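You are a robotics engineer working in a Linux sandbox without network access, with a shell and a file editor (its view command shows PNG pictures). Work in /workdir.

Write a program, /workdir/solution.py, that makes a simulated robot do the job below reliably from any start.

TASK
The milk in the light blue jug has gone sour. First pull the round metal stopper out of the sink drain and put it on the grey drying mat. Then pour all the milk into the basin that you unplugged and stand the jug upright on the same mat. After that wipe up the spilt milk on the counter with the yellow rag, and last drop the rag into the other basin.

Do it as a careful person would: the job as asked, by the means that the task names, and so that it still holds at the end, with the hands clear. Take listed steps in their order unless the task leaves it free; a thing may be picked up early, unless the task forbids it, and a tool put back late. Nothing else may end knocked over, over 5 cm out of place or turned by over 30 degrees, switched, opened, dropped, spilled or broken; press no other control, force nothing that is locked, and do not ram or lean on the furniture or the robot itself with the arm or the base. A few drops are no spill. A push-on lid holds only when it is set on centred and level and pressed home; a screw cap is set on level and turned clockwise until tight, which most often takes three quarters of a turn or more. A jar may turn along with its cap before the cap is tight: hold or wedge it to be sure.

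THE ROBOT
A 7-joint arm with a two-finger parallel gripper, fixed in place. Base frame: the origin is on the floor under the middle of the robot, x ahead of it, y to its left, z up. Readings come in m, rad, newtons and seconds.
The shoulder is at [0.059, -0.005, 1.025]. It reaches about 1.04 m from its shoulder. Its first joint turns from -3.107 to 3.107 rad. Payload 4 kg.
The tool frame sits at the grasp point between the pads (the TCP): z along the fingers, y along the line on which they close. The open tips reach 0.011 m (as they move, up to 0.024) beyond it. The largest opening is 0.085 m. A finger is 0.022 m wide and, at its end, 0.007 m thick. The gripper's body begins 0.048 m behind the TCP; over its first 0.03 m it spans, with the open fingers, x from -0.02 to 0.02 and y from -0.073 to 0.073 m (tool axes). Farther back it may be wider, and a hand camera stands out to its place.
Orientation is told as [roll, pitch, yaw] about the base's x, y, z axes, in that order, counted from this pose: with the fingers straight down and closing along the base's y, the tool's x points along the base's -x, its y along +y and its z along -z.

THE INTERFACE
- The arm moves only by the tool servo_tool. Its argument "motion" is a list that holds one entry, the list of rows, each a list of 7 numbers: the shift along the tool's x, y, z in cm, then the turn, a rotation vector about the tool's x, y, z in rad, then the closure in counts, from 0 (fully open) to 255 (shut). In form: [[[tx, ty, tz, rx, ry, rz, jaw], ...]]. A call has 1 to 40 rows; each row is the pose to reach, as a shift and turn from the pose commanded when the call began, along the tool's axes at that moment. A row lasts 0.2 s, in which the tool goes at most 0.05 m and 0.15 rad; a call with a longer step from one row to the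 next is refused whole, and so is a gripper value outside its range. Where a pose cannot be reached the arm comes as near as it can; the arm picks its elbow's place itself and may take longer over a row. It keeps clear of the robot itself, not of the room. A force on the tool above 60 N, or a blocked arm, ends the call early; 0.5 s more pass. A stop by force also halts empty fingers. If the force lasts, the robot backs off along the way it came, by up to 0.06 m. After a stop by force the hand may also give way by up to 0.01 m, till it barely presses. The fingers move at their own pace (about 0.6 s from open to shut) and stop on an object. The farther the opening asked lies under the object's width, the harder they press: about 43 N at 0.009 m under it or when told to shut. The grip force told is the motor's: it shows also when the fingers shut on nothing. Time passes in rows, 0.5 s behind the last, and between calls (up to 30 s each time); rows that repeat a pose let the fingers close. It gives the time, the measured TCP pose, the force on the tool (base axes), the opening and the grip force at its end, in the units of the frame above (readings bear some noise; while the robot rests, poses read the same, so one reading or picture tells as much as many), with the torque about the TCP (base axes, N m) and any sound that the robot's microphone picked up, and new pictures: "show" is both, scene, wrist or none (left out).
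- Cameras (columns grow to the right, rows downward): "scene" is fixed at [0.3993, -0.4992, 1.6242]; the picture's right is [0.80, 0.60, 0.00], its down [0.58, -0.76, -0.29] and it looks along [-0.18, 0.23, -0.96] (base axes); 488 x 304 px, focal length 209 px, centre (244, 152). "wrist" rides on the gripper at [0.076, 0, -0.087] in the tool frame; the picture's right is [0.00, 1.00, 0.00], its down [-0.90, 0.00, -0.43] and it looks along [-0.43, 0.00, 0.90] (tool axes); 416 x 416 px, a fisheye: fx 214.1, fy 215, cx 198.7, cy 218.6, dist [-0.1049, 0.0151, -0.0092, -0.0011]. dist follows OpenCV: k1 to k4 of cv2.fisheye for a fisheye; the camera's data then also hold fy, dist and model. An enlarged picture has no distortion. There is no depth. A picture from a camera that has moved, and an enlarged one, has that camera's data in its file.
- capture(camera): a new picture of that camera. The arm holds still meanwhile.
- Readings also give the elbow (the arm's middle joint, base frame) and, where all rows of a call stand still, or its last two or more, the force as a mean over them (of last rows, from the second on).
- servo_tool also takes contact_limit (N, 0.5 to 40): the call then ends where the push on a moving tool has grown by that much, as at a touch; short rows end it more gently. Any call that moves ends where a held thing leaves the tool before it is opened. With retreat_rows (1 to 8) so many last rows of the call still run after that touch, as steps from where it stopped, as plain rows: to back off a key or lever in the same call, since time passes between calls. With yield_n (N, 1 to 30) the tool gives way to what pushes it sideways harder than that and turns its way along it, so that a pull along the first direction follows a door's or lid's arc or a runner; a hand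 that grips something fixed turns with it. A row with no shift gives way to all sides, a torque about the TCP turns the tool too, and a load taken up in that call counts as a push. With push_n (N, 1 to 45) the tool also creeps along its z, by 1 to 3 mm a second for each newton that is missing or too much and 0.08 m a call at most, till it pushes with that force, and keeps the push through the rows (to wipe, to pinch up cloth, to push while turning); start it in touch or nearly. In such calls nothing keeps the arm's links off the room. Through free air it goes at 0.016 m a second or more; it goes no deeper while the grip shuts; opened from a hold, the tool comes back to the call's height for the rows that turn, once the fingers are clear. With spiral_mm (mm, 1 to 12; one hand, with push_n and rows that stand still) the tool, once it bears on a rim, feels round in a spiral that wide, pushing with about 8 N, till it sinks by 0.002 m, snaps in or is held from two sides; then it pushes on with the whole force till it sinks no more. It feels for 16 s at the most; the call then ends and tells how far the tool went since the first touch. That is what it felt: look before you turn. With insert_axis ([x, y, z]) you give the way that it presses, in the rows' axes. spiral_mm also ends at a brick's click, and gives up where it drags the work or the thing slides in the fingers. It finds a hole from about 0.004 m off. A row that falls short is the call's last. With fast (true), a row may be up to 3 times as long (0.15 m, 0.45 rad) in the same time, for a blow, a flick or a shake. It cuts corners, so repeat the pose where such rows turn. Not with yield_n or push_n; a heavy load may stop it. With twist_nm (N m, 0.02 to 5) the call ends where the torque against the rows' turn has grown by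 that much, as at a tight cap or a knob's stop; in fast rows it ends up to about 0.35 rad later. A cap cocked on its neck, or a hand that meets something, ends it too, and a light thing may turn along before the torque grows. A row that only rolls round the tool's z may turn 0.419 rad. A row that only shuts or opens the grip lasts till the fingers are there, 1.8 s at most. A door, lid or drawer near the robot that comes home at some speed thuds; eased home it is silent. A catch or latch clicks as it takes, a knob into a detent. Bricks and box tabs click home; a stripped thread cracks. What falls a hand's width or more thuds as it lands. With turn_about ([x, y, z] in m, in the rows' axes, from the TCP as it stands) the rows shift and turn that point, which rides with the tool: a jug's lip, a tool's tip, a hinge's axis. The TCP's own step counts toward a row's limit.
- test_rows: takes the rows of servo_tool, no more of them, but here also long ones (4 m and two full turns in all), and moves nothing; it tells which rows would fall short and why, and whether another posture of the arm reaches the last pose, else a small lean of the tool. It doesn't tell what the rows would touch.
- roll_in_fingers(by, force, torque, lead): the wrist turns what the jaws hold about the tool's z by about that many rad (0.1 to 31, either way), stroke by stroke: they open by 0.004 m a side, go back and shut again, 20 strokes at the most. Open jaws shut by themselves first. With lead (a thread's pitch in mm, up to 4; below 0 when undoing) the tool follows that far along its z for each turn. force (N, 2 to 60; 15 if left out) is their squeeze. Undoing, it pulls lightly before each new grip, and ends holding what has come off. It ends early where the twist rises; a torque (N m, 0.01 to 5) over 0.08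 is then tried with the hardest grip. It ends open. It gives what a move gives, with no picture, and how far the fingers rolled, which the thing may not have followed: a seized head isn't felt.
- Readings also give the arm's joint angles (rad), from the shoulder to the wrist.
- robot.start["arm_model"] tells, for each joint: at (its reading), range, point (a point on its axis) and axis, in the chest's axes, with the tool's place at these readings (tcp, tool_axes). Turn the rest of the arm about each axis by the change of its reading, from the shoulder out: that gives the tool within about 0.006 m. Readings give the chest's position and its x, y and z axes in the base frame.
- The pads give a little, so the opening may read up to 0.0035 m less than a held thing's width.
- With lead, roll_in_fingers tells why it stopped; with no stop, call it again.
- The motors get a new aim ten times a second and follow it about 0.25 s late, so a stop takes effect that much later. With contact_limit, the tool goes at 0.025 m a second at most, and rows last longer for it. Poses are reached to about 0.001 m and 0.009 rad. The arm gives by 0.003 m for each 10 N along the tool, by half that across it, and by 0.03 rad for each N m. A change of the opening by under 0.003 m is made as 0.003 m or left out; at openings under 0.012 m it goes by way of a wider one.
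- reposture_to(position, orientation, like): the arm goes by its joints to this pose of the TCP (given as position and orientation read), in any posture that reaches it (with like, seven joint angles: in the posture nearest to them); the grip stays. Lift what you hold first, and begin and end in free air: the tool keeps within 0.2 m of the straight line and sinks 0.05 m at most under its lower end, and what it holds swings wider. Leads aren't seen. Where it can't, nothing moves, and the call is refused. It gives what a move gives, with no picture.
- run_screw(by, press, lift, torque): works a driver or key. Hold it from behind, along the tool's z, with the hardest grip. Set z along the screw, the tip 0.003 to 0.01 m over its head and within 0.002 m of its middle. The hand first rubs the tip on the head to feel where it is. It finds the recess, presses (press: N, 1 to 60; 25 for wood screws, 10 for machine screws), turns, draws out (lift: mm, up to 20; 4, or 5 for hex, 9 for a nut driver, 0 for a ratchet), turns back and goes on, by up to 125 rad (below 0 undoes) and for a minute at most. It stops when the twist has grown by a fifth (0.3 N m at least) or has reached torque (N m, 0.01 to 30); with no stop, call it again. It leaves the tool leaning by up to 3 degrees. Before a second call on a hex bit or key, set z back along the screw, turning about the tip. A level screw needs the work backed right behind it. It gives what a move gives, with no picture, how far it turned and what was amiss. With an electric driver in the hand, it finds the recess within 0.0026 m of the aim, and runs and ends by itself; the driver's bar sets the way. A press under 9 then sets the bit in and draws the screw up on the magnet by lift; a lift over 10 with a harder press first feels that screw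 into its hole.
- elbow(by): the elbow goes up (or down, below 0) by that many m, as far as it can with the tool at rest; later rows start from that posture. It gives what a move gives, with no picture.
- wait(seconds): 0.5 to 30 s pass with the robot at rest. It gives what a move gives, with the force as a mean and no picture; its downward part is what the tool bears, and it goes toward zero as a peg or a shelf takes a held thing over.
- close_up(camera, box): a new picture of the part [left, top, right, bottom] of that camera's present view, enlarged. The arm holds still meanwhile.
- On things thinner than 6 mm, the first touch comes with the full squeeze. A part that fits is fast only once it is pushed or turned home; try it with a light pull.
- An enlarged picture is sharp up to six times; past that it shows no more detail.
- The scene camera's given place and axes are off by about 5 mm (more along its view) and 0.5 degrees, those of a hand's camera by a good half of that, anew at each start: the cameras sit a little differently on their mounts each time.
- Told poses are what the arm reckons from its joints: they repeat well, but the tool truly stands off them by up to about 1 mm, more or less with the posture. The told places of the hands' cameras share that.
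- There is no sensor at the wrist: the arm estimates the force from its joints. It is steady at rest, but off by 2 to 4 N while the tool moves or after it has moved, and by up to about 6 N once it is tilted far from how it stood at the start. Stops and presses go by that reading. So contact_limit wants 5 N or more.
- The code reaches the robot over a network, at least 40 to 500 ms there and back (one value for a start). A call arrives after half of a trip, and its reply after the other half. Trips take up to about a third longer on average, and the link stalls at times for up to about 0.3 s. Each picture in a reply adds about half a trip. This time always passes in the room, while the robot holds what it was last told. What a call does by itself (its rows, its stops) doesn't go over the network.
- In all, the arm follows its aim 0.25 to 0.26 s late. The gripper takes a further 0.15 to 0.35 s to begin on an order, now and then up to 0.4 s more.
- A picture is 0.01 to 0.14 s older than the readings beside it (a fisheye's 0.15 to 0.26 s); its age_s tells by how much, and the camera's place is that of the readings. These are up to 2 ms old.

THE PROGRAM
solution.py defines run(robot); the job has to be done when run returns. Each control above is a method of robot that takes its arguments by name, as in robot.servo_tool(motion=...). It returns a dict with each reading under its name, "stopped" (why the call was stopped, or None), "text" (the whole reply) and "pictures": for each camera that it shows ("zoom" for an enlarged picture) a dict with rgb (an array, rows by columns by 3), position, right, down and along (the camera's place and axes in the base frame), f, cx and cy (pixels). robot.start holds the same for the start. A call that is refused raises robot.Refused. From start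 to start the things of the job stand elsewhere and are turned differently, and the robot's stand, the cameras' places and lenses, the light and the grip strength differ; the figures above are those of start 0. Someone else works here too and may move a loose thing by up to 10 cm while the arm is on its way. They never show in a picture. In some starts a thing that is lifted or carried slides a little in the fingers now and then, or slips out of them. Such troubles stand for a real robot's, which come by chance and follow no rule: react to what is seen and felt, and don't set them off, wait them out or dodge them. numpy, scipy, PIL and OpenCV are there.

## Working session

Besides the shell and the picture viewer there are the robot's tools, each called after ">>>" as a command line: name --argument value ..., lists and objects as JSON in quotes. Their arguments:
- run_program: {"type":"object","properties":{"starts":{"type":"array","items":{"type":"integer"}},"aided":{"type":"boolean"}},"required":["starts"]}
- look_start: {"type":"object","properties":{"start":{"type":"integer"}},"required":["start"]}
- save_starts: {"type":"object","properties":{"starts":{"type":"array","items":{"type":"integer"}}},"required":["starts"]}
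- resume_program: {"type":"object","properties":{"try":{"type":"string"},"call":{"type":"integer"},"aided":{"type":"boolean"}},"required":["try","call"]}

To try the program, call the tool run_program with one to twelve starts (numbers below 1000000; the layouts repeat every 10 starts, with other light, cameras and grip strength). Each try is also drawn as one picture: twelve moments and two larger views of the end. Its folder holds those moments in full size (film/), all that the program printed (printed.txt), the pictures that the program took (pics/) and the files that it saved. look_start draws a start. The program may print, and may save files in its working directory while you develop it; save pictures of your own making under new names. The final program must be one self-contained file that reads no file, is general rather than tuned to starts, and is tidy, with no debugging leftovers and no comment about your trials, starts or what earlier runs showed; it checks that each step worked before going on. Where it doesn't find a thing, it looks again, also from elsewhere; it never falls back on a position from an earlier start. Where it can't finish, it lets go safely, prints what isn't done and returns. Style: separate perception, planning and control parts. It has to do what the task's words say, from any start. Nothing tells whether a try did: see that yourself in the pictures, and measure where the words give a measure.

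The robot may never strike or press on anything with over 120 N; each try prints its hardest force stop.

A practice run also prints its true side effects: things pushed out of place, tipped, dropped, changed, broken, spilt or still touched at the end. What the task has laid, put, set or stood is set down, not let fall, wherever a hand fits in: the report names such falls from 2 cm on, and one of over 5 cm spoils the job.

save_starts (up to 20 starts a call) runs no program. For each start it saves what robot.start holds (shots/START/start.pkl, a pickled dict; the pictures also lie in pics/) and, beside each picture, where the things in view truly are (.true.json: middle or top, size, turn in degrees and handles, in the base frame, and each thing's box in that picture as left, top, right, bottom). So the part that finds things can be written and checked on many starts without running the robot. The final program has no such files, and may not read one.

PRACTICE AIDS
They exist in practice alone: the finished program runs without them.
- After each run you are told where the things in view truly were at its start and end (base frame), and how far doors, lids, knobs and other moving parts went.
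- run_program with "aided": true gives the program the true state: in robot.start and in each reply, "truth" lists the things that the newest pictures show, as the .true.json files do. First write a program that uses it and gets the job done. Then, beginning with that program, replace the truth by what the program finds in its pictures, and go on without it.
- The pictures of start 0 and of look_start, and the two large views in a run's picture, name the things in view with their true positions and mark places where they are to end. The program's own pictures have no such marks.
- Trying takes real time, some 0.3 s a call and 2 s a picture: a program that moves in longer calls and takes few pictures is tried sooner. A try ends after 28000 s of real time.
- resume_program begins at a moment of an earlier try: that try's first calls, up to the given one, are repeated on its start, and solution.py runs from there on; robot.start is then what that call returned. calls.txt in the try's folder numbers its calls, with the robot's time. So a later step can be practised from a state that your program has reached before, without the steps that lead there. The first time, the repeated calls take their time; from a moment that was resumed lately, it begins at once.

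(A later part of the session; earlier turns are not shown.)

```bash
cd /workdir && sed -n 1,520p solution.py
```

```text
"""Unplug the sink, pour the sour milk away, wipe the counter and drop the rag in the other basin.

The file has three parts. Perception finds the things in wrist-camera pictures, planning turns
what was found into tool poses, and control moves the arm and checks every step.
Lengths are in metres and angles in radians, in the robot's base frame.
"""
import contextlib
import itertools
import math
from collections import namedtuple
from math import radians

import cv2
import numpy as np
from scipy import ndimage, optimize, spatial
from scipy.spatial.transform import Rotation

UP = np.array([0.0, 0.0, 1.0])
FINGERS_DOWN = np.diag([-1.0, 1.0, -1.0])

# Shapes of the things that are handled.
DRAIN_RADIUS = 0.044
STOPPER_RADIUS = 0.0385
STOPPER_HEIGHT = 0.032
STOPPER_SEAT = 0.019  # how deep it sits in the drain
KNOB_WIDTH = 0.021
JUG_HEIGHT = 0.119
JUG_WALL = ((0.004, 0.040), (0.015, 0.0445), (0.03, 0.046), (0.05, 0.0445), (0.07, 0.0415),
            (0.085, 0.0405), (0.1, 0.0412), (0.11, 0.0423), (JUG_HEIGHT, 0.0436))  # height, radius
JUG_LIP = np.array([-0.058, 0.0, JUG_HEIGHT])  # jug frame: x towards the handle, origin under the axis
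HANDLE_PATH = ((0.046, 0.096), (0.06, 0.096), (0.069, 0.093), (0.073, 0.085), (0.073, 0.042),
               (0.069, 0.031), (0.06, 0.026), (0.05, 0.025))  # x, z
HANDLE_BAR = np.array([0.073, 0.0, 0.059])  # low on the straight part, which leaves room for the jug to slide
HANDLE_WIDTH = 0.011
MAT_THICKNESS = 0.004


class Pose(namedtuple('Pose', 'p R')):
    """A position and a rotation matrix."""

    def __matmul__(self, other):
        return Pose(self.p + self.R @ other.p, self.R @ other.R)

    def inverse(self):
        return Pose(-self.R.T @ self.p, self.R.T)

    def apply(self, points):
        return np.asarray(points, float) @ self.R.T + self.p

    def shifted(self, by):
        return Pose(self.p + by, self.R)

    @property
    def yaw(self):
        return bearing(self.R[:, 0])

    @property
    def tilt(self):
        return math.acos(min(1.0, self.R[2, 2]))


class Setback(Exception):
    """Something did not go as planned."""


def turn(vector):
    return Rotation.from_rotvec(np.asarray(vector, float)).as_matrix()


def turn_vector(matrix):
    return Rotation.from_matrix(matrix).as_rotvec()


def heading(angle):
    return np.array([math.cos(angle), math.sin(angle), 0.0])


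def bearing(vector):
    return math.atan2(vector[1], vector[0])


def wrap(angle):
    return (angle + math.pi) % (2 * math.pi) - math.pi


def at_height(point, z):
    return np.array([point[0], point[1], z])


def apart(a, b):
    """Horizontal distance."""
    return math.hypot(a[0] - b[0], a[1] - b[1])


def upright(point, yaw=0.0):
    return Pose(np.asarray(point, float), turn(UP * yaw))


def placing(axes, offset, point):
    """The pose with these axes that brings an offset in its own frame to a point."""
    return Pose(point - axes @ offset, axes)


# --------------------------------------------------------------------------------------------------
# Perception
# --------------------------------------------------------------------------------------------------

class Camera:
    """A fisheye or pinhole camera at a known pose."""

    def __init__(self, picture):
        axes = np.array([picture[k] for k in ('right', 'down', 'along')], float).T
        self.pose = Pose(np.array(picture['position'], float), turn(turn_vector(axes)))
        self.focal = np.array([picture['f'], picture.get('fy', picture['f'])], float)
        self.centre = np.array([picture['cx'], picture['cy']], float) - 0.5
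        self.dist = picture['dist'] if picture.get('model') == 'fisheye' else None
        self.shape = picture['rgb'].shape[:2]

    def _distort(self, angle):
        square = angle * angle
        k = self.dist
        return angle * (1 + square * (k[0] + square * (k[1] + square * (k[2] + square * k[3]))))

    def project(self, points):
        local = (np.asarray(points, float) - self.pose.p) @ self.pose.R
        off = np.hypot(local[..., 0], local[..., 1]) + 1e-9
        angle = np.minimum(np.arctan2(off, local[..., 2]), 1.35)
        radius = np.tan(angle) if self.dist is None else self._distort(angle)
        return self.centre + self.focal * local[..., :2] * (radius / off)[..., None]

    def rays(self, pixels):
        flat = (np.asarray(pixels, float) - self.centre) / self.focal
        radius = np.hypot(flat[..., 0], flat[..., 1]) + 1e-9
        if self.dist is None:
            angle = np.arctan(radius)
        else:
            table = np.linspace(0, 1.35, 300)
            angle = np.interp(radius, self._distort(table), table)
        across = flat * (np.sin(angle) / radius)[..., None]
        return np.concatenate([across, np.cos(angle)[..., None]], -1) @ self.pose.R.T

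    def on_plane(self, pixels, z):
        rays = self.rays(pixels)
        return self.pose.p + rays * ((z - self.pose.p[2]) / np.minimum(rays[..., 2:], -0.05))


def hand_parts(opening):
    """Convex pieces of the gripper, as points in the tool frame."""
    gap, reach = opening / 2, 0.014 * math.sqrt(max(0.0, 1 - opening / 0.086))
    tip, root = (gap + 0.004, 0.007 + reach), (gap + 0.007, -0.027 + reach)
    knee, knuckle, hinge = (gap + 0.02, -0.042 + reach), (0.054 + 0.25 * gap, -0.08), (0.012, -0.07)
    links = ((tip, root, 0.007), (root, knee, 0.01), (knee, knuckle, 0.01), (root, hinge, 0.012),
             ((0.0, -0.09), knuckle, 0.012))
    parts = [np.array([(x, y, z) for x in (-0.022, 0.034) for y in (-0.04, 0.04) for z in (-0.066, -0.08)])]
    for side, (a, b, thick) in itertools.product((-1, 1), links):
        parts.append(np.array([(x, side * (y + dy), z + dz) for y, z in (a, b) for x in (-0.013, 0.014)
                               for dy in (-thick, thick) for dz in (-0.004, 0.004)]))
    return parts


class View(Camera):
    """A wrist picture, with the pixels that show the room rather than the hand or the lens rim."""

    def __init__(self, picture, tool, opening, white=(1.0, 1.0, 1.0)):
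        super().__init__(picture)
        self.raw = picture['rgb'].astype(np.float32)
        rows, columns = np.indices(self.shape)
        off_axis = self.rays(np.dstack([columns, rows])) @ self.pose.R[:, 2]
        usable = (off_axis > math.cos(radians(58))).astype(np.uint8)
        for part in hand_parts(opening):
            hull = cv2.convexHull(self.project(tool.apply(part)).astype(np.int32))
            cv2.fillConvexPoly(usable, hull, 0)
        self.usable = usable.astype(np.float32)
        self.balance(white)

    def balance(self, white):
        self.rgb = self.raw / np.float32(white)

    def sample(self, image, points):
        """Values of an image of this view at a two-dimensional array of room points."""
        pixels = self.project(points).astype(np.float32)
        return cv2.remap(image, pixels[..., 0], pixels[..., 1], cv2.INTER_LINEAR)

    def top_down(self, grid):
        """The picture as it lies on a grid, and the cells that it shows."""
        both = self.sample(np.dstack([self.rgb, self.usable]), grid.points)
        return both[..., :3], both[..., 3] > 0.99


class Grid:
    """Square cells on a level plane."""

    def __init__(self, centre, half, cell, yaw=0.0):
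        self.cell = cell
        steps = np.arange(-round(half / cell), round(half / cell) + 1) * cell
        x, y = np.meshgrid(steps, steps, indexing='ij')
        self.points = upright(centre, yaw).apply(np.dstack([x, y, 0 * x]))

    def best(self, scores):
        return self.points[np.unravel_index(np.argmax(scores), scores.shape)]

    def distances(self, point):
        return np.linalg.norm((self.points - point)[..., :2], axis=-1)

    def distances_to(self, points):
        return spatial.cKDTree(points).query(self.points)[0]

    def clearance(self, mask):
        """How far inside a mask each cell lies."""
        return cv2.distanceTransform(mask.astype(np.uint8), cv2.DIST_L2, 5) * self.cell


def blur(image, sigma):
    return cv2.GaussianBlur(image.astype(np.float32), (0, 0), sigma)


def disc(radius):
    size = 2 * max(1, round(radius)) + 1
    return cv2.getStructuringElement(cv2.MORPH_ELLIPSE, (size, size))


def morph(mask, operation, radius):
    return cv2.morphologyEx(mask.astype(np.uint8), operation, disc(radius)) > 0


def border(mask, near, far):
    """The band of pixels from near to far outside a mask."""
    distance = cv2.distanceTransform((~mask).astype(np.uint8), cv2.DIST_L2, 3)
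    return (distance > near) & (distance <= far)


def blobs(mask, least=1):
    """Connected parts of a mask, the largest first."""
    count, labels, stats, _ = cv2.connectedComponentsWithStats(mask.astype(np.uint8))
    areas = stats[:, cv2.CC_STAT_AREA]
    return [labels == i for i in sorted(range(1, count), key=lambda i: -areas[i]) if areas[i] >= least]


def pixels_of(mask):
    return np.argwhere(mask)[:, ::-1].astype(float)


def brightness(rgb):
    return rgb.mean(-1) + 4.0


def tint(rgb, sigma=1.0):
    """Logarithms of red over green and of blue over green."""
    log = np.log(blur(rgb, sigma) + 6.0)
    return log[..., 0] - log[..., 1], log[..., 2] - log[..., 1]


def grain(rgb, sigma):
    """Local strength of fine texture."""
    log = np.log(brightness(rgb) + 6.0)
    return blur(np.abs(blur(log, 0.35 * sigma) - blur(log, sigma)), sigma)


def meeting_point(origins, directions):
    """The point nearest to some rays."""
    across = [np.eye(3) - np.outer(d, d) for d in directions]
    return np.linalg.lstsq(sum(across), sum(a @ o for a, o in zip(across, origins)), rcond=None)[0]


def stone_pattern(view, grid):
    rgb, seen = view.top_down(grid)
    log = np.log(brightness(rgb))
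    return blur(log, 0.8) - blur(log, 0.01 / grid.cell), seen


def between(a, b, z, cell):
    """A grid at a height under the middle of two views."""
    return Grid(at_height((a.pose.p + b.pose.p) / 2, z), 0.3, cell)


def rough_counter_height(views):
    """The height at which the stone's pattern lines up between neighbouring views."""
    def agreement(z):
        total = 0.0
        for a, b in zip(views, views[1:]):
            grid = between(a, b, z, 0.005)
            (first, seen_a), (second, seen_b) = stone_pattern(a, grid), stone_pattern(b, grid)
            match = blur(first * second, 5) / np.sqrt(blur(first ** 2, 5) * blur(second ** 2, 5) + 2e-6)
            total += np.sum(np.maximum(match - 0.5, 0)[seen_a & seen_b])
        return total

    top = min(view.pose.p[2] for view in views)
    return float(max(np.arange(top - 0.54, top - 0.24, 0.006), key=agreement))


def stoniest_place(views, counter):
    """The place under that view which has the most patterned stone near it."""
    def amount(view):
        pattern, seen = stone_pattern(view, Grid(at_height(view.pose.p, counter), 0.2, 0.004))
        return np.median(np.abs(pattern[seen]))

    return at_height(max(views, key=amount).pose.p, counter)


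def stone_matches(a, b, z, half=12, search=9):
    """Pairs of rays, in the axes of two cameras, that meet the same bit of the stone."""
    grid = between(a, b, z, 0.002)
    (first, seen_a), (second, seen_b) = stone_pattern(a, grid), stone_pattern(b, grid)
    size = half + search
    usable = ndimage.minimum_filter(seen_a, 2 * half + 1) & ndimage.minimum_filter(seen_b, 2 * size + 1)
    pairs = []
    for i, j in itertools.product(range(size, len(first) - size, 2 * half - 6), repeat=2):
        patch = first[i - half:i + half + 1, j - half:j + half + 1]
        if not usable[i, j] or patch.std() < 0.05:
            continue
        match = cv2.matchTemplate(second[i - size:i + size + 1, j - size:j + size + 1], patch, cv2.TM_CCOEFF_NORMED)
        u, v = np.unravel_index(np.argmax(match), match.shape)
        rival = np.max(match[np.hypot(*(np.indices(match.shape) - [[[u]], [[v]]])) > 4])
        if match[u, v] > max(0.6, rival + 0.2) and 0 < min(u, v) and max(u, v) < 2 * search:
            peak = [0.5 * (m[0] - m[2]) / (m[0] - 2 * m[1] + m[2] - 1e-9)
                    for m in (match[u - 1:u + 2, v], match[u, v - 1:v + 2])]
            shift = grid.cell * np.array([u - search + peak[0], v - search + peak[1], 0])
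            point = grid.points[i, j]
            pairs.append(((point - a.pose.p) @ a.pose.R, (point + shift - b.pose.p) @ b.pose.R))
    return pairs


def calibrate(views, counter):
    """How the camera really sits on its mount, and the counter's height, from matches on the stone."""
    matches = [(a, b, np.array(stone_matches(a, b, counter))) for a, b in itertools.combinations(views, 2)
               if apart(a.pose.p, b.pose.p) < 0.35]
    matches = [match for match in matches if len(match[2]) >= 4]
    spread = np.array([0.004] * 3 + [0.005] * 3 + [0.03])

    def misfit(x):
        def landing(view, rays):
            pose = view.pose @ Pose(x[:3], turn(x[3:6]))
            rays = rays @ pose.R.T
            return pose.p[:2] + rays[:, :2] * (counter + x[6] - pose.p[2]) / rays[:, 2:]

        gaps = [(landing(a, rays[:, 0]) - landing(b, rays[:, 1])).ravel() for a, b, rays in matches]
        return np.concatenate(gaps + [0.001 * x / spread])

    x = 0 * spread
    for scale in (0.004, 0.0008):
        x = optimize.least_squares(misfit, x, loss='cauchy', f_scale=scale, x_scale=spread).x
    return Pose(x[:3], turn(x[3:6])), counter + x[6]


def circle_scores(view, grid, radius):
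    """For each cell, how complete the edge of a level circle of this radius round it is."""
    rgb, seen = view.top_down(grid)
    log = blur(np.log(brightness(rgb) + 10), 1.0)
    slope = np.gradient(log, axis=0) + 1j * np.gradient(log, axis=1)
    direction = morph(seen, cv2.MORPH_ERODE, 3) * slope ** 2 / (np.abs(slope) ** 2 + 0.02 ** 2)
    steps = np.arange(-round(radius / grid.cell) - 3, round(radius / grid.cell) + 4)
    offset = steps[:, None] + 1j * steps[None, :]
    ring = np.exp(-(np.abs(offset) - radius / grid.cell) ** 2 / 1.5)
    kernel = ring / ring.sum() * np.exp(2j * np.angle(offset))
    return sum(cv2.filter2D(np.float32(part(direction)), -1, np.float32(part(kernel)),
                            borderType=cv2.BORDER_CONSTANT) for part in (np.real, np.imag))


Spot = namedtuple('Spot', 'view ray width shine white')
Drain = namedtuple('Drain', 'point roundness shine white')


def dark_spots(view):
    """Round dark spots in plain bright surroundings, with their angular width and the colour round them."""
    grey = blur(brightness(view.raw), 0.8)
    ground = cv2.morphologyEx(grey, cv2.MORPH_CLOSE, disc(24))
    dark = ndimage.binary_fill_holes(morph(grey < 0.55 * ground, cv2.MORPH_CLOSE, 1))
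    spots = []
    for blob in blobs(morph(dark, cv2.MORPH_OPEN, 4), 100):
        if blob.sum() > 2000 or view.usable[blob].min() < 1:
            continue
        ring = border(blob, 6, 11) & (view.usable > 0)
        pixels = pixels_of(blob)
        short, long = 4 * np.sqrt(np.linalg.eigvalsh(np.cov(pixels.T)))
        if ring.sum() < 100 or short < 0.5 * long or blob.sum() < 0.9 * math.pi * short * long / 4:
            continue
        colour = np.median(view.raw[ring], 0) + 1
        level = np.median(grey[ring])
        if np.percentile(grey[ring], 20) > 0.6 * level and colour.min() > 0.5 * colour.max() and level > 50:
            rays = view.rays(pixels)
            ray = rays.mean(0) / np.linalg.norm(rays.mean(0))
            width = 4 * math.sqrt(np.linalg.eigvalsh(np.cov(rays.T))[-1])
            spots.append(Spot(view, ray, width, np.percentile(grey[blob], 60) / level, colour / colour[1]))
    return spots


def find_drains(views, counter):
    """The two roundest dark spots of a drain's size that several views place below the counter."""
    spots = [spot for view in views for spot in dark_spots(view)]

    def shows(spot, point):
        sight = point - spot.view.pose.p
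        return np.linalg.norm(np.cross(sight, spot.ray)) < 0.02 and 0.065 < spot.width * np.linalg.norm(sight) < 0.135

    def meeting(group):
        return meeting_point([spot.view.pose.p for spot in group], [spot.ray for spot in group])

    found = []
    for pair in itertools.combinations(spots, 2):
        point = meeting(pair)
        group = [spot for spot in spots if shows(spot, point)]
        if 0.09 < counter - point[2] < 0.28 and len({id(spot.view) for spot in group}) > 1:
            grid = Grid(meeting(group), DRAIN_RADIUS + 0.016, 0.002)
            scores = [circle_scores(spot.view, grid, DRAIN_RADIUS).max() for spot in group]
            found.append(Drain(meeting(group), sum(sorted(scores)[-2:]) / 2,
                               np.median([spot.shine for spot in group]),
                               np.median([spot.white for spot in group], 0)))
    drains = []
    for drain in sorted(found, key=lambda drain: -drain.roundness):
        if drain.roundness > 0.6 and all(apart(drain.point, other.point) > 0.25 for other in drains):
            drains.append(drain)
    return drains[:2]


def find_stopper(view, guess, search, least=0.55, apart_from=None):
    """The stopper's middle near a guess, as a round edge with a round knob over it, if it scores enough."""
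    half = search + STOPPER_RADIUS + 0.005
    grid = Grid(guess, half, 0.001)
    rim = circle_scores(view, Grid(guess - UP * STOPPER_HEIGHT / 4, half, 0.001), STOPPER_RADIUS)
    knob = circle_scores(view, Grid(guess + UP * STOPPER_HEIGHT / 2, half, 0.001), KNOB_WIDTH / 2)
    near_rim, near_knob = ndimage.maximum_filter(rim, 5), ndimage.maximum_filter(knob, 7)
    score = (2 * near_rim + near_knob) / 3 * (near_knob > 0.27)
    if apart_from is not None:
        score *= grid.distances(view.on_plane(view.project(apart_from), guess[2])) > 0.03
    if score.max() < least:
        return None
    return grid.best(np.where(score > 0.95 * score.max(), rim + knob, -1))


def find_stopper_anywhere(view, near, drain, top):
    """The stopper up at a top level, on the basin's floor, or in the drain, whose strainer looks rather like it."""
    for z in (top, drain[2] + STOPPER_SEAT):
        found = find_stopper(view, at_height(near, z), 0.2, apart_from=drain)
        if found is not None:
            return found
    return find_stopper(view, drain, 0.02, least=0.69)


def surface_votes(views, grid, test):
    """For each cell, how many views show it and how many of these pass a test on (rgb, stone)."""
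    shown, passed = np.zeros((2, *grid.points.shape[:2]), int)
    for view in views:
        rgb, seen = view.top_down(grid)
        sight = grid.points - view.pose.p
        seen &= np.hypot(sight[..., 0], sight[..., 1]) < -1.4 * sight[..., 2]
        red, blue = tint(rgb, 0.006 / grid.cell)
        stone = seen & (grain(rgb, 0.008 / grid.cell) > 0.03) & (blue < red - 0.2)
        if stone.sum() > 100:
            shown += seen
            passed += test(rgb, stone) & seen
    return shown, passed


def bare_stone(views, grid):
    """The cells of a grid where most views show bare stone."""
    shown, passed = surface_votes(views, grid, lambda rgb, stone: stone)
    return passed > 0.6 * shown


def mat_coloured(rgb, sigma):
    red, blue = tint(rgb, sigma)
    return (red + blue > 0.07) & (red - blue < 0.42) & (red > -0.03)


def find_mat(views, grid):
    """The cells of a grid where bare mat shows: a smooth, dull, purplish grey area in the stone."""
    def is_mat(rgb, stone):
        light = blur(brightness(rgb), 0.005 / grid.cell) / np.median(brightness(rgb)[stone])
        smooth = grain(rgb, 0.008 / grid.cell) < 0.03
        return smooth & mat_coloured(rgb, 0.005 / grid.cell) & (0.55 < light) & (light < 2.6)

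    shown, passed = surface_votes(views, grid, is_mat)
    mask = (passed >= min(2, len(views))) & (passed >= 0.4 * shown)
    mask = morph(morph(mask, cv2.MORPH_CLOSE, 0.008 / grid.cell), cv2.MORPH_OPEN, 0.025 / grid.cell)
    found = blobs(mask, 0.02 / grid.cell ** 2)
    return morph(found[0], cv2.MORPH_DILATE, 0.008 / grid.cell) if found else None


def shows_mat_round(view, point):
    """Whether a view shows mostly mat round the stopper at a point."""
    grid = Grid(point, STOPPER_RADIUS + 0.025, 0.002)
    rgb, seen = view.top_down(grid)
    ring = seen & (np.abs(grid.distances(point) - STOPPER_RADIUS - 0.016) < 0.003)
    return ring.any() and mat_coloured(rgb, 1.5)[ring].mean() > 0.5


def white_patches(views, grid, least, where=True):
    """Masks of the patches that are much whiter than the stone in most views, the largest first."""
    def is_white(rgb, stone):
        red, blue = tint(rgb, 0.002 / grid.cell)
        light = blur(brightness(rgb), 0.002 / grid.cell) / np.median(brightness(rgb)[stone])
        return morph((light > 1.7) & (red - blue < 0.22) & (blue - red < 0.4), cv2.MORPH_OPEN, 0.004 / grid.cell)

    shown, passed = surface_votes(views, grid, is_white)
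    return blobs((passed >= 2) & (passed >= 0.55 * shown) & where, least / grid.cell ** 2)


def fresh_puddles(views, grid, stone):
    """Points of the white patches where the stone was bare before, without their fringe, which may abut things."""
    depths = [grid.clearance(patch) for patch in white_patches(views, grid, 10e-4, stone)]
    return [grid.points[depth >= min(0.025, depth.max())] for depth in depths if depth.max() > 0.018]


def find_spill(views, grid, puddles):
    """Points of the largest compact white patch with bare stone all round it, leaving known puddles aside, or None."""
    shown, stony = surface_votes(views, grid, lambda rgb, stone: stone)
    elsewhere = np.all([grid.distances_to(puddle) > 0.04 for puddle in puddles], 0)
    for patch in white_patches(views, grid, 10e-4, elsewhere):
        around = border(patch, 0.015 / grid.cell, 0.04 / grid.cell) & elsewhere
        short, long = np.sqrt(np.linalg.eigvalsh(np.cov(pixels_of(patch).T)))
        if stony[around].sum() > 0.8 * shown[around].sum() and long < 3 * short:
            return grid.points[patch]
    return None


def milk_left(views, spill):
    """Points of the white patches on or next to a spill that two views agree on, as glints do not."""
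    grid = Grid(spill.mean(0), 0.15, 0.002)
    near = grid.distances_to(spill) < 0.025
    return [grid.points[patch & near] for patch in white_patches(views, grid, 1e-4) if near[patch].mean() > 0.5]
```

```bash
cd /workdir && ls runs | tail -5; ls runs/044* | head -20; for d in runs/044*/*760396* runs/*/*66; do echo "== $d"; ls $d; cat $d/printed.txt | head -20; done 2>&1 | head -120
```

```text
044_start659285
044_start760396
044_start871407
044_start93629
044_start982518
runs/044_start104730:
calls.txt
film
film.png
pics
printed.txt
solution.py

runs/044_start215841:
calls.txt
film
film.png
pics
printed.txt
solution.py

runs/044_start326952:
calls.txt
film
film.png
== runs/044*/*760396*
ls: cannot access 'runs/044*/*760396*': No such file or directory
cat: 'runs/044*/*760396*/printed.txt': No such file or directory
== runs/*/*66
ls: cannot access 'runs/*/*66': No such file or directory
cat: 'runs/*/*66/printed.txt': No such file or directory
```

```bash
cd /workdir && sed -n 520,1060p solution.py
```

```text
    return [grid.points[patch & near] for patch in white_patches(views, grid, 1e-4) if near[patch].mean() > 0.5]


def yellow_mask(view):
    """One in strongly yellow patches, else zero; wood and tiles are redder or paler."""
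    red, blue = tint(view.rgb)
    yellow = (blue < -0.55) & (red < -0.3 * blue) & (red > -0.05) & (brightness(view.rgb) > 45) & (view.usable > 0)
    patches = blobs(morph(morph(yellow, cv2.MORPH_CLOSE, 1), cv2.MORPH_OPEN, 2), 120)
    return sum((patch for patch in patches if np.median(blue[patch]) < -0.68), np.zeros(view.shape, np.float32))


def darkening(before, after, spill):
    """How much more the place of a spill darkened than the stone round it, between two views from one place."""
    grid = Grid(spill.mean(0), 0.16, 0.002)
    distance, clear, logs = grid.distances_to(spill), True, []
    for view in (before, after):
        rgb, seen = view.top_down(grid)
        rag = view.sample(yellow_mask(view), grid.points) > 0
        clear = clear & seen & ~morph(rag, cv2.MORPH_DILATE, 0.015 / grid.cell)
        logs.append(np.log(blur(rgb[..., 2], 1.0) + 6.0))
    change = blur((logs[0] - logs[1]) * clear, 3.0) / np.maximum(blur(clear, 3.0), 0.1)
    inside, around = change[clear & (distance < 0.01)], change[clear & (abs(distance - 0.05) < 0.02)]
    return np.percentile(inside, 80) - np.percentile(around, 70) if inside.size and around.size else 0.0


def find_rag(views, counter):
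    """Points on top of the rag, from yellow patches that agree between views on a level near the counter."""
    masks = [yellow_mask(view) for view in views]
    best, best_score = None, 0
    middle = np.mean([view.pose.p for view in views], 0)
    for z in counter + np.arange(-0.19, 0.05, 0.01):
        grid = Grid(at_height(middle, z), 0.9, 0.008)
        shown = yellow = 0
        for view, mask in zip(views, masks):
            steep = grid.distances(view.pose.p) * (counter - z) < 0.11 * (view.pose.p[2] - z)  # sees into a basin
            shown = shown + steep * view.sample(view.usable, grid.points)
            yellow = yellow + steep * view.sample(mask, grid.points)
        for blob in blobs((yellow > 1.5) & (yellow > 0.55 * shown), 0.002 / grid.cell ** 2)[:1]:
            halo = morph(blob, cv2.MORPH_DILATE, 6)
            score = np.sum(yellow[blob] ** 2) / np.sum((yellow * shown)[halo])
            if score > best_score:
                best, best_score = grid.points[blob], score
    return best


def shows_rag(view, point):
    """Whether a view shows the rag at a point."""
    return view.sample(yellow_mask(view), Grid(point, 0.012, 0.003).points).mean() > 0.7


def jug_mesh():
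    """Corner points (faces x 4 x 3) of the jug's body and of its handle, in the jug frame."""
    def faces(net):
        return np.stack([net[:-1, :-1], net[:-1, 1:], net[1:, 1:], net[1:, :-1]], 2).reshape(-1, 4, 3)

    angles = np.linspace(-math.pi, math.pi, 61)
    heights, radii = np.array(JUG_WALL).T[..., None]
    spout = np.clip(1 - (math.pi - np.abs(angles)) / radians(38), 0, 1) ** 1.4
    radii = radii + (-JUG_LIP[0] - radii[-1]) * spout * np.clip((heights - 0.07) / (JUG_HEIGHT - 0.07), 0, 1) ** 2
    wall = np.dstack([radii * np.cos(angles), radii * np.sin(angles), heights + 0 * angles])
    wall = np.concatenate([wall, wall[-1:] * UP])
    path = np.array([(x, 0.0, z) for x, z in HANDLE_PATH])
    outward = np.cross(np.gradient(path, axis=0), [0, 1, 0])
    outward /= np.linalg.norm(outward, axis=1, keepdims=True)
    around = np.linspace(0, 2 * math.pi, 11)[:, None]
    tube = path[:, None] + HANDLE_WIDTH / 2 * (outward[:, None] * np.cos(around) + np.sin(around) * [0, 1, 0])
    return faces(wall), faces(tube)


JUG_BODY, JUG_HANDLE = jug_mesh()
JUG_MESH = np.concatenate([JUG_BODY, JUG_HANDLE])
JugFit = namedtuple('JugFit', 'pose quality')


def blueness(view):
    rgb = blur(view.rgb, 1.0)
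    return (rgb[..., 2] - rgb[..., 0]) / (rgb[..., 2] + rgb[..., 0] + 40)


def jug_candidates(views, centre, half, counter, count=3):
    """Places on the counter over which the views show a light blue ring of the jug's size."""
    grid = Grid(at_height(centre, counter + JUG_HEIGHT), half, 0.004)
    steps = np.arange(-18, 19) * grid.cell
    distance = np.hypot(*np.meshgrid(steps, steps))
    rim, outside = np.float32(abs(distance - 0.04) < 0.004), np.float32(abs(distance - 0.06) < 0.008)
    total, weight = np.zeros((2, *grid.points.shape[:2]))
    for view in views:
        blue = blueness(view)
        light_blue = view.sample(np.clip(blue - 0.03, 0, 0.2) * (blue < 0.33) * view.usable, grid.points)
        seen = view.sample(view.usable, grid.points)
        share, around = (cv2.filter2D(seen, -1, k / k.sum()) for k in (rim, outside))
        total += cv2.filter2D(light_blue, -1, rim / rim.sum())
        total -= cv2.filter2D(light_blue, -1, outside / outside.sum()) * share / np.maximum(around, 0.3)
        weight += share
    score = total / (weight + 0.5)
    places = []
    while len(places) < count and score.max() > 0.008:
        places.append(at_height(grid.best(score), counter))
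        score[grid.distances(places[-1]) < 0.06] = 0
    return places


def jug_outline(view, pose):
    """The jug's visible outline at a pose: pixels, outward normals and the jug points behind them."""
    corners = view.project(pose.apply(JUG_MESH))
    mask = np.zeros((2 * view.shape[0], 2 * view.shape[1]), np.uint8)
    for face in np.round((2 * corners + 0.5) * 8).astype(np.int32):
        cv2.fillConvexPoly(mask, face, 1, cv2.LINE_8, 3)
    soft = blur(cv2.resize(np.float32(mask), view.shape[::-1], interpolation=cv2.INTER_AREA), 1.2)
    edge = (soft > 0.5) & ~morph(soft > 0.5, cv2.MORPH_ERODE, 1) & morph(view.usable, cv2.MORPH_ERODE, 2)
    edge[:3] = edge[-3:] = edge[:, :3] = edge[:, -3:] = False
    slope = np.dstack(np.gradient(soft)[::-1])[edge]
    steepness = np.maximum(np.linalg.norm(slope, axis=1, keepdims=True), 0.05)
    normals = -slope / steepness
    pixels = pixels_of(edge) + normals * ((soft[edge][:, None] - 0.5) / steepness - 0.25)
    nearest = spatial.cKDTree(corners.reshape(-1, 2)).query(pixels)[1]
    return pixels, normals, JUG_MESH.reshape(-1, 3)[nearest]


def blue_edges(blue, pixels, normals, reach, width):
    """Along each normal: the offset of the strongest step from blue to not blue, and its height."""
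    offsets = np.arange(-reach - 3 * width, reach + 3 * width + 0.01, 0.5)
    line = np.float32(pixels[:, None] + normals[:, None] * offsets[:, None])
    profile = cv2.remap(blue, line[..., 0], line[..., 1], cv2.INTER_LINEAR, borderMode=cv2.BORDER_REPLICATE)
    step = -5 * width * ndimage.gaussian_filter1d(profile, 2 * width, axis=1, order=1)
    inside = ndimage.shift(ndimage.gaussian_filter1d(profile, width, axis=1), (0, 3 * width), order=0, mode='nearest')
    step *= np.clip((inside + 0.08) / 0.12, 0, 1)
    best = np.argmax(step * np.exp(-0.5 * (offsets / reach) ** 2) * (np.abs(offsets) <= reach), axis=1)
    return offsets[best], step[np.arange(len(best)), best]


def refine_jug(view, pose, reaches, may_tilt=False):
    """Fit the jug's outline to the blue edges, searching within each reach in turn."""
    blue = blueness(view)
    middle = UP * JUG_HEIGHT * 0.7

    def changed(start, x):
        rotation = turn(np.r_[x[4:], x[3]] if may_tilt else UP * x[3]) @ start.R
        return Pose(start.apply(middle) + x[:3] - rotation @ middle, rotation)

    quality = 0.0
    for reach in reaches:
        scale = view.focal[0] / np.linalg.norm(pose.apply(middle) - view.pose.p)
        pixels, normals, points = jug_outline(view, pose)
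        if len(pixels) < 0.12 * scale:
            return JugFit(pose, 0.0)
        offsets, steps = blue_edges(blue, pixels, normals, max(2.0, reach * scale), max(1.0, 0.0006 * scale))
        weights = np.clip(steps / 0.12, 0, 1) * (steps > 0.03)
        before = view.project(pose.apply(points))
        spread = np.array([0.01, 0.01, 0.004, 0.2, 0.1, 0.1][:6 if may_tilt else 4])

        def misfit(x):
            moved = view.project(changed(pose, x).apply(points)) - before
            return (np.sum(moved * normals, 1) - offsets) / scale

        x = optimize.least_squares(lambda x: np.r_[weights * misfit(x), 0.001 * x / spread], 0 * spread,
                                   loss='cauchy', f_scale=0.15 * reach + 0.0002, x_scale=spread, max_nfev=15).x
        quality = float(np.mean((np.abs(misfit(x)) < 0.0012) & (steps > 0.04)))
        pose = changed(pose, x)
    return JugFit(pose, quality)


def fit_standing_jug(view, place):
    """The pose of a jug that stands near a place, with its handle in any direction."""
    blue = blur(blueness(view), 1.0)
    rim = refine_jug(view, upright(place, bearing(view.pose.p - place)), (0.012, 0.006)).pose
    marks = np.array([(x, 0, 0.098) for x in (0.056, 0.061, 0.066, 0.071)] + [(0.073, 0, 0.08), (0.073, 0, 0.06)]
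                     + [(x, 0, JUG_HEIGHT) for x in (-0.049, -0.051, -0.053)] * 2)
    yaws = np.radians(np.arange(0, 360, 3))
    points = np.array([upright(rim.p, yaw).apply(marks) for yaw in yaws])
    seen = view.sample(view.usable, points)
    score = np.sum(view.sample(np.clip(blue, -0.1, 0.1), points) * seen, 1)
    score = ndimage.gaussian_filter1d(score, 1, mode='wrap') - ndimage.gaussian_filter1d(score, 7, mode='wrap')
    peaks = np.flatnonzero(score == ndimage.maximum_filter1d(score, 15, mode='wrap'))

    def best_fit(poses):
        return max((refine_jug(view, pose, (0.006, 0.004, 0.003)) for pose in poses), key=lambda fit: fit.quality)

    jug = best_fit(upright(rim.p, yaws[i]) for i in sorted(peaks, key=lambda i: -score[i])[:3]).pose
    return best_fit(upright(jug.p, jug.yaw + flip) for flip in np.radians([0, 165, 180, 195]))  # handle or spout


def find_jug(view, place):
    """The pose of the jug if a view shows it standing near a place, or None."""
    fits = (fit_standing_jug(view, candidate) for candidate in jug_candidates([view], place, 0.16, place[2], count=2))
    return next((fit.pose for fit in fits if fit.quality > 0.5), None)


def fit_held_jug(view, jug, tool):
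    """The pose of the jug in the fingers, given an expected one; it can slide down and swing two ways."""
    def swung(round_bar, between_pads, slide):
        swing = turn(radians(between_pads) * tool.R[:, 1]) @ turn(radians(round_bar) * jug.R[:, 2])
        return placing(swing @ jug.R, HANDLE_BAR + slide * UP, jug.apply(HANDLE_BAR))

    def overlap(pose):
        body = cv2.convexHull(view.project(pose.apply(JUG_BODY[::3, 0])).astype(np.int32))
        return evidence[cv2.fillConvexPoly(np.zeros(view.shape, np.uint8), body, 1) > 0].sum()

    def fit(pose):
        return refine_jug(view, pose, (0.012, 0.008, 0.006, 0.004, 0.003), may_tilt=True)

    plain = fit(jug)
    if plain.quality > 0.6:
        return plain
    evidence = np.clip(blueness(view) - 0.03, -0.05, 0.05) * view.usable
    swings = itertools.product(range(-150, 151, 10), range(-70, 71, 10), (0, 0.01))
    likeliest = sorted((swung(*swing) for swing in swings), key=overlap)[-6:]
    return max([plain] + [fit(pose) for pose in likeliest], key=lambda found: found.quality)


def holds_milk(view, jug):
    """Seen from above, milk is about as bright as the jug's inner rim; the bare bottom is much darker."""
    def level(radii, height):
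        rings = [[radius * heading(angle) + UP * height for angle in np.arange(0, 6.28, 0.15)] for radius in radii]
        return np.median(brightness(view.sample(view.rgb, jug.apply(rings))))

    return level((0.006, 0.012, 0.018, 0.024), 0.02) > 0.4 * level((0.04,), 0.112)


# --------------------------------------------------------------------------------------------------
# Planning
# --------------------------------------------------------------------------------------------------

WRIST_LENGTH = 0.31  # from the wrist's centre to the grasp point
WRIST_DISTANCE = 0.38  # from the first joint's axis; nearer than this the elbow can flip over
WRIST_REACH = 0.72  # from the shoulder, with the elbow still slightly bent
MAST, MAST_DISTANCE = np.array([-0.1, 0.14, 0.0]), 0.125  # in the chest's frame; the wrist cannot come nearer
CAMERA_PLACE = np.array([0.076, 0.0, -0.087])
SIGHT = np.array([-math.sin(radians(8)), 0.0, math.cos(radians(8))])  # passes clear of the fingers


def hand_axes(azimuth, pitch):
    """Tool axes with the fingers along an azimuth, pitched down, and the camera on top."""
    x = heading(azimuth) * math.sin(pitch) + UP * math.cos(pitch)
    z = heading(azimuth) * math.cos(pitch) - UP * math.sin(pitch)
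    return np.column_stack([x, np.cross(z, x), z])


def gap(a, b):
    """Distance and angle between two poses."""
    return np.linalg.norm(b.p - a.p), np.linalg.norm(turn_vector(a.R.T @ b.R))


def subdivide(start, poses, step, swing):
    """Straight moves from a start through the poses, in steps of limited length and angle."""
    rows = []
    for a, b in zip([start] + poses, poses):
        distance, angle = gap(a, b)
        count = max(1, math.ceil(max(distance / step, angle / swing) - 1e-6))
        rotation = turn_vector(a.R.T @ b.R)
        rows += [Pose(a.p + (b.p - a.p) * share, a.R @ turn(rotation * share))
                 for share in np.arange(1, count + 1) / count]
    return rows


def way_back(here, trail):
    """The poses of a trail in reverse, from the one nearest to here, with its loops left out."""
    way = []
    while trail:
        costs = np.array([gap(here, pose) for pose in trail]) @ [1.0, 0.2]
        index = np.argmax(costs <= max(costs.min(), 0.01))
        here, trail = trail[index], trail[:index]
        way.append(here)
    return way


def handle_grip(azimuth):
    """The tool in the jug's frame when it holds the handle: one finger through the loop, the other outside."""
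    return placing(hand_axes(azimuth, radians(26)), 0.007 * UP, HANDLE_BAR)


GRIP_AZIMUTH = radians(95)
HANDLE_GRIP = handle_grip(GRIP_AZIMUTH)


def workable(grip):
    """A grip much like this one, in which the hand stays off the counter while the jug stands on it."""
    pitch = np.clip(-math.asin(grip.R[2, 2]), radians(10), radians(60))
    return Pose(grip.p, hand_axes(bearing(grip.R[:, 2]), pitch))


def leaning(jug, share=1.0):
    """The jug leant towards the hand: should it slide, it swings against the finger in the loop, not off it."""
    return jug @ placing(turn([share * radians(14), 0, 0]), HANDLE_BAR, HANDLE_BAR)


class Kinematics:
    """Postures of the arm, worked out for many poses at once."""

    def __init__(self, start):
        model = start['arm_model']
        chest = Pose(np.array(start['chest position']), np.array(start['chest axes']).T)
        self.rest, self.limits = np.array(model['at']), np.array(model['range'])
        self.points, self.axes = chest.apply(model['point']), np.array(model['axis']) @ chest.R.T
        self.tool = chest @ Pose(np.array(model['tcp']), np.array(model['tool_axes']).T)
        self.shoulder, self.mast = at_height(self.points[0], self.points[1][2]), chest.apply(MAST)

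    def forward(self, joints):
        """The tool's places and axes, and the Jacobians."""
        R, shift = np.tile(np.eye(3), (len(joints), 1, 1)), np.zeros(3)
        hinges = []
        for point, axis, angles in zip(self.points, self.axes, (joints - self.rest).T):
            hinges.append((R @ point + shift, R @ axis))
            R = R @ turn(np.outer(angles, axis))
            shift = hinges[-1][0] - R @ point
        places = R @ self.tool.p + shift
        columns = [np.hstack([np.cross(axis, places - point), WRIST_LENGTH * axis]) for point, axis in hinges]
        return places, R @ self.tool.R, np.stack(columns, -1)

    def solve(self, poses, joints=None):
        """Elbow-up postures for poses, and how far each is from joint limits, singular postures and the mast."""
        places, axes = np.array([pose.p for pose in poses]), np.array([pose.R for pose in poses])
        wrists = places - WRIST_LENGTH * axes[..., 2] - self.shoulder
        azimuths = np.arctan2(wrists[:, 1], wrists[:, 0])
        if joints is None:
            joints = np.outer(azimuths, [0.75, 0, 0, 0, 0, 0, 0]) + [0, 0.5, 0, 1.5, 0, 0.9, 0]
        joints[:, 2] = -0.45 * azimuths  # the first joint lags, which keeps the elbow off the robot's mast
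        for _ in range(30):
            p, R, jacobian = self.forward(joints)
            jacobian[..., 2] = 0
            error = np.hstack([places - p, WRIST_LENGTH * turn_vector(axes @ R.swapaxes(1, 2))])
            pull = np.linalg.solve(jacobian @ jacobian.swapaxes(1, 2) + 1e-4 * np.eye(6), error[..., None])
            step = np.sum(jacobian * pull, 1)
            joints = joints + step / np.maximum(1, np.abs(step).max(1, keepdims=True) / 0.3)
        room = np.minimum(joints - self.limits[:, 0], self.limits[:, 1] - joints).min(1)
        off_mast = np.linalg.norm((wrists + self.shoulder - self.mast)[:, :2], axis=1) - MAST_DISTANCE
        room = np.min([room, joints[:, 1] + 0.05, joints[:, 3] - 0.25, np.abs(joints[:, 5]), 6 * off_mast], 0)
        return joints, np.where(np.linalg.norm(error, axis=1) < 0.003, room, -1.0)

    def margins(self, paths):
        """For each of some paths of equally many poses, the least room that the arm has along it."""
        joints, least = None, np.inf
        for poses in zip(*paths):
            joints, room = self.solve(poses, joints)
            least = np.minimum(least, room)
        return least


class Planner:
    """Tool poses and paths. The counter's height and the direction across it are set once they are seen."""

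    def __init__(self, start):
        self.kinematics = Kinematics(start)
        self.shoulder = self.kinematics.shoulder
        self.clear_height = self.perch(0).p[2] - 0.11
        self.counter = self.inward = None

    def azimuth(self, point):
        return bearing(point - self.shoulder)

    def reaching(self, point, offset=np.zeros(3), flattest=radians(65)):
        """A pose from above that brings an offset of the tool to a point, with the wrist at an easy distance."""
        lean = (apart(point, self.shoulder) - offset[0] - WRIST_DISTANCE) / (WRIST_LENGTH + offset[2])
        pitch = np.clip(math.acos(np.clip(lean, -1, 1)), flattest, radians(102))
        return placing(hand_axes(self.azimuth(point), pitch), offset, point)

    def within_reach(self, pose):
        """The pose, with the hand leaning towards the shoulder if the wrist would otherwise be too far away."""
        out = pose.p - self.shoulder
        distance = np.linalg.norm(out)
        allowed = (distance ** 2 + WRIST_LENGTH ** 2 - WRIST_REACH ** 2) / (2 * distance * WRIST_LENGTH)
        excess = math.acos(np.clip(pose.R[:, 2] @ out / distance, -1, 1)) - math.acos(np.clip(allowed, -1, 1))
        if excess <= 0:
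            return pose
        axis = np.cross(pose.R[:, 2], out)
        return Pose(pose.p, turn(excess * axis / np.linalg.norm(axis)) @ pose.R)

    def roomy(self, pose):
        """The pose, shifted outward if the wrist would otherwise be too near to the first joint's axis."""
        wrist = pose.p - WRIST_LENGTH * pose.R[:, 2]
        return pose.shifted(max(0.0, WRIST_DISTANCE - apart(wrist, self.shoulder)) * heading(self.azimuth(wrist)))

    def transit(self, start, goal):
        """The way through free air between two poses: directly if they are near, else from perch to perch."""
        def at_least(pose, z):
            return Pose(at_height(pose.p, max(pose.p[2], z)), pose.R)

        if apart(start.p, goal.p) < 0.16:
            lift, swing, over = at_least(start, goal.p[2]), [], at_least(goal, start.p[2])
        else:
            first, last = self.azimuth(start.p), self.azimuth(goal.p)
            swing = [self.perch(azimuth) for azimuth in np.linspace(first, last, 2 + int(abs(last - first) / 0.08))]
            lift, over = at_least(start, self.clear_height), at_least(goal, self.clear_height)
        approach = subdivide((swing or [lift])[-1], [over], 0.04, 0.12)
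        return [lift] + swing, [self.roomy(pose) for pose in approach] + [goal]

    def looking(self, point, distance):
        return self.reaching(point, CAMERA_PLACE + distance * SIGHT)

    def looking_past(self, point, towards):
        """A look from beside a point, so that what hangs from the fingers does not hide it."""
        azimuth = self.azimuth(point)
        side = np.sign(self.azimuth(towards) - azimuth) * heading(azimuth + math.pi / 2)
        return self.reaching(at_height(point + 0.16 * side - 0.06 * heading(azimuth), self.counter + 0.22))

    def perch(self, azimuth, radius=0.41):
        """A pose near the robot and above everything on the counter."""
        return self.reaching(self.shoulder + radius * heading(azimuth) + 0.195 * UP)

    def survey(self, attempt, start):
        """Poses for a look round, beginning on the nearer side; each attempt looks from other places."""
        radius, count = ((0.46, 7), (0.43, 10), (0.44, 9))[attempt % 3]
        azimuths = np.radians(np.linspace(-90, 90, count)) * (-1 if self.azimuth(start) > 0 else 1)
        return [self.perch(azimuth, radius) for azimuth in azimuths]

    def slanting_looks(self, point):
        """A perch near a point, and two slanting looks at the counter from there, to the right and to the left."""
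        azimuth = np.clip(self.azimuth(point), -radians(60), radians(60))
        perch = self.perch(azimuth, 0.46)
        return perch, [Pose(perch.p, hand_axes(azimuth + radians(side), radians(40))) for side in (-70, 70)]

    def mat_spot(self, grid, mat, sink, taken=None):
        """A place with bare mat all round, as near to the robot and the sink as may be, and clear of another."""
        clearance = grid.clearance(mat)
        cost = grid.distances(self.shoulder) + grid.distances(sink) + 20 * np.maximum(0.06 - clearance, 0)
        if taken is not None:
            cost += 5 * np.maximum(0.145 - grid.distances(taken), 0)
        return grid.best(np.where(clearance > 0, -cost, -np.inf))

    def knob_grasp(self, stopper, along_mat=False):
        """The grasp of the stopper's knob; on the mat the hand is turned to keep clear of the dish rack."""
        azimuth = self.azimuth(stopper)
        if along_mat:
            azimuth = self.inward + np.clip(wrap(azimuth - self.inward), -radians(20), radians(20))
        return placing(hand_axes(azimuth, radians(72)), 0.012 * UP, stopper + 0.012 * UP)

    @staticmethod
    def handle_approach(jug, grip=HANDLE_GRIP):
        """Poses over, before and at the handle; the last is a little outward, to keep off the jug's wall."""
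        at = (jug @ handle_grip(bearing(grip.R[:, 2]))).shifted(0.003 * jug.R[:, 0])
        before = at.shifted(-0.06 * at.R[:, 2])
        return [before.shifted(0.08 * UP), before, at]

    def handle_margins(self, place, yaws):
        return self.kinematics.margins([self.handle_approach(upright(place, yaw)) for yaw in yaws])

    def handiest_yaw(self, place):
        """The direction of the handle, roughly back at the robot, in which the arm has most room to take it."""
        yaws = self.azimuth(place) - np.radians([165, 160, 170, 155, 175, 150, 145])
        return yaws[np.argmax(np.minimum(self.handle_margins(place, yaws), 0.3))]

    def handle_is_handy(self, jug):
        off = abs(wrap(jug.yaw - self.handiest_yaw(jug.p)))
        return off < radians(5) or (off < radians(20) and self.handle_margins(jug.p, [jug.yaw])[0] > 0.18)

    def jug_turn(self, jug):
        """A stroke that takes the jug by its wall and turns it on the spot until its handle is handy, or part way."""
        def stroke(side, facing, lean, amount, count):
            poses = [Pose(at_height(jug.p, jug.p[2] + 0.106) + 0.038 * heading(angle),
                          hand_axes(angle + facing, math.pi / 2 - lean))
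                     for angle in jug.yaw + side + np.linspace(0, amount, count)]
            return [poses[0].shifted(0.06 * UP)] + poses

        open_side = bearing(-heading(self.azimuth(jug.p)) - heading(self.inward))
        sides = np.radians([-135, -120, -100, -80, -60, -40, 40, 60, 80, 100, 120, 135])
        pinches = list(itertools.product(sides, np.radians([-90, 90]), np.radians([0, 15, 30, 45])))
        for amount in wrap(self.handiest_yaw(jug.p) - jug.yaw) * np.array([1, 0.66, 0.5, 0.33, 0.2]):
            margins = self.kinematics.margins([stroke(*pinch, amount, 4) for pinch in pinches])
            options = []
            for (side, facing, lean), margin in zip(pinches, margins):
                off = np.abs(wrap(jug.yaw + side + np.linspace(0, amount, 5) - open_side)).max()
                if off < radians(78) and margin >= 0.12:
                    options.append((1.3 * lean + off / 2 + 0.3 * facing - 3 * min(margin, 0.35), side, facing, lean))
            if options:
                return stroke(*min(options)[1:], amount, 2 + int(abs(amount) / 0.08))
        raise Setback('the arm cannot turn the jug where it stands')

    def pouring(self, drain, tilt):
        """The jug's pose at a tilt in degrees, with its lip over the drain and as low as the basin allows."""
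        yaw = self.azimuth(drain) + radians(np.interp(tilt, [20, 70], [-165, -125]))
        lip = at_height(drain, self.counter + np.interp(tilt, [0, 15, 55, 115], [0.175, 0.13, 0.015, 0.02]))
        jug = placing(turn(UP * yaw) @ turn([0, -radians(tilt), 0]), JUG_LIP, lip)
        return leaning(jug, np.interp(tilt, [20, 60], [1, 0]))

    def detour(self, start, end, mat_corner):
        """The point, if one is needed, by which a level way leads round the front of the mat and its rack."""
        gate = at_height(mat_corner - 0.135 * heading(self.inward), end[2])
        return [gate] if np.dot((start - gate)[:2], (end - gate)[:2]) < 0 else []

    def carrying(self, point):
        """The leaning jug at a point, turned so that the arm has room."""
        jugs = [leaning(upright(point, self.azimuth(point) - radians(angle))) for angle in (160, 155, 165, 150, 145)]
        return jugs[np.argmax(np.minimum(self.kinematics.solve([jug @ HANDLE_GRIP for jug in jugs])[1], 0.25))]

    def jug_to_basin(self, jug, drain, mat_corner):
        """Poses of the jug on its way to the basin."""
        end = self.pouring(drain, 0)
        points = [at_height(jug.p, end.p[2])] + self.detour(jug.p, end.p, mat_corner)
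        return [self.carrying(point) for point in points] + [end]

    def rag_way(self, start, end, mat_corner):
        """Poses that carry the rag over sink and counter, where it can be picked up again should it fall."""
        start, end = (at_height(point, self.counter + 0.22) for point in (start, end))
        corners = [upright(point) for point in [start] + self.detour(start, end, mat_corner) + [end]]
        return [self.reaching(pose.p) for pose in subdivide(corners[0], corners, 0.04, 1.0)]

    def jug_on_mat(self, spot, grip):
        """How to stand the jug on a spot, with the hand along the mat's free side; both make up for any swing."""
        yaw = self.inward - GRIP_AZIMUTH - wrap(bearing(grip.R[:, 2]) - GRIP_AZIMUTH) / 2
        jugs = [upright(spot, yaw + radians(angle)) for angle in (5, 10, 0, 15, -5, 20)]
        paths = [self.handle_approach(jug, grip) + [leaning(jug.shifted(0.055 * UP)) @ grip] for jug in jugs]
        return jugs[np.argmax(np.minimum(self.kinematics.margins(paths), 0.3))]

    def rag_grasp(self, rag, drains):
        """A pinch from straight above that closes along the rag; in a basin the camera keeps off the wall."""
        middle = rag.mean(0)
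        across = bearing(np.linalg.eigh(np.cov(rag[:, :2].T))[1][:, 0])
        facing = self.azimuth(middle)
        if middle[2] < self.counter - 0.06:
            facing = bearing(min(drains, key=lambda drain: apart(drain, middle)) - middle)
        grasps = [Pose(middle, hand_axes(azimuth, math.pi / 2))
                  for azimuth in sorted((across, across + math.pi), key=lambda azimuth: abs(wrap(azimuth - facing)))]
        return grasps[np.argmax(np.minimum(self.kinematics.solve(grasps)[1], 0.1))]

    def wiping(self, spill, number):
        """A zigzag over a spill that hardly leaves it; each pass begins on another side."""
        def near_spill(point):
            nearest = min(spill, key=lambda other: apart(point, other))
            return nearest + (point - nearest) * min(1.0, 0.01 / (apart(point, nearest) + 1e-9))

        middle = spill.mean(0)
        axes = self.reaching(middle, flattest=radians(75)).R
        frame = upright(middle, self.azimuth(middle) + number * math.pi / 2)
        local = frame.inverse().apply(spill)
        low, high = local.min(0), local.max(0)
        lanes = np.linspace(low[1] - 0.005, high[1] + 0.005, 2 + int((high[1] - low[1]) / 0.018))
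        ends = np.array([low[0] + 0.005, high[0] - 0.005])
        return [Pose(near_spill(frame.apply([x, y, 0])), axes) for i, y in enumerate(lanes) for x in ends[::(-1) ** i]]

    def rag_drop(self, basin, other):
        """The pose from which the rag is let go: down in a basin, short of the tap, towards the other basin."""
        point = basin - 0.1 * heading(self.inward) + 0.08 * heading(bearing(other - basin))
        return Pose(at_height(point, self.counter - 0.045), hand_axes(self.inward, radians(72)))


# --------------------------------------------------------------------------------------------------
# Control
# --------------------------------------------------------------------------------------------------

OPEN, ROUND_KNOB, ROUND_WALL, ROUND_HANDLE, SHUT = 0, 110, 150, 180, 255  # closures of the fingers
BRISK, STEADY, GENTLE = (0.04, 0.12), (0.02, 0.06), (0.005, 0.03)  # longest step and turn of a row
```

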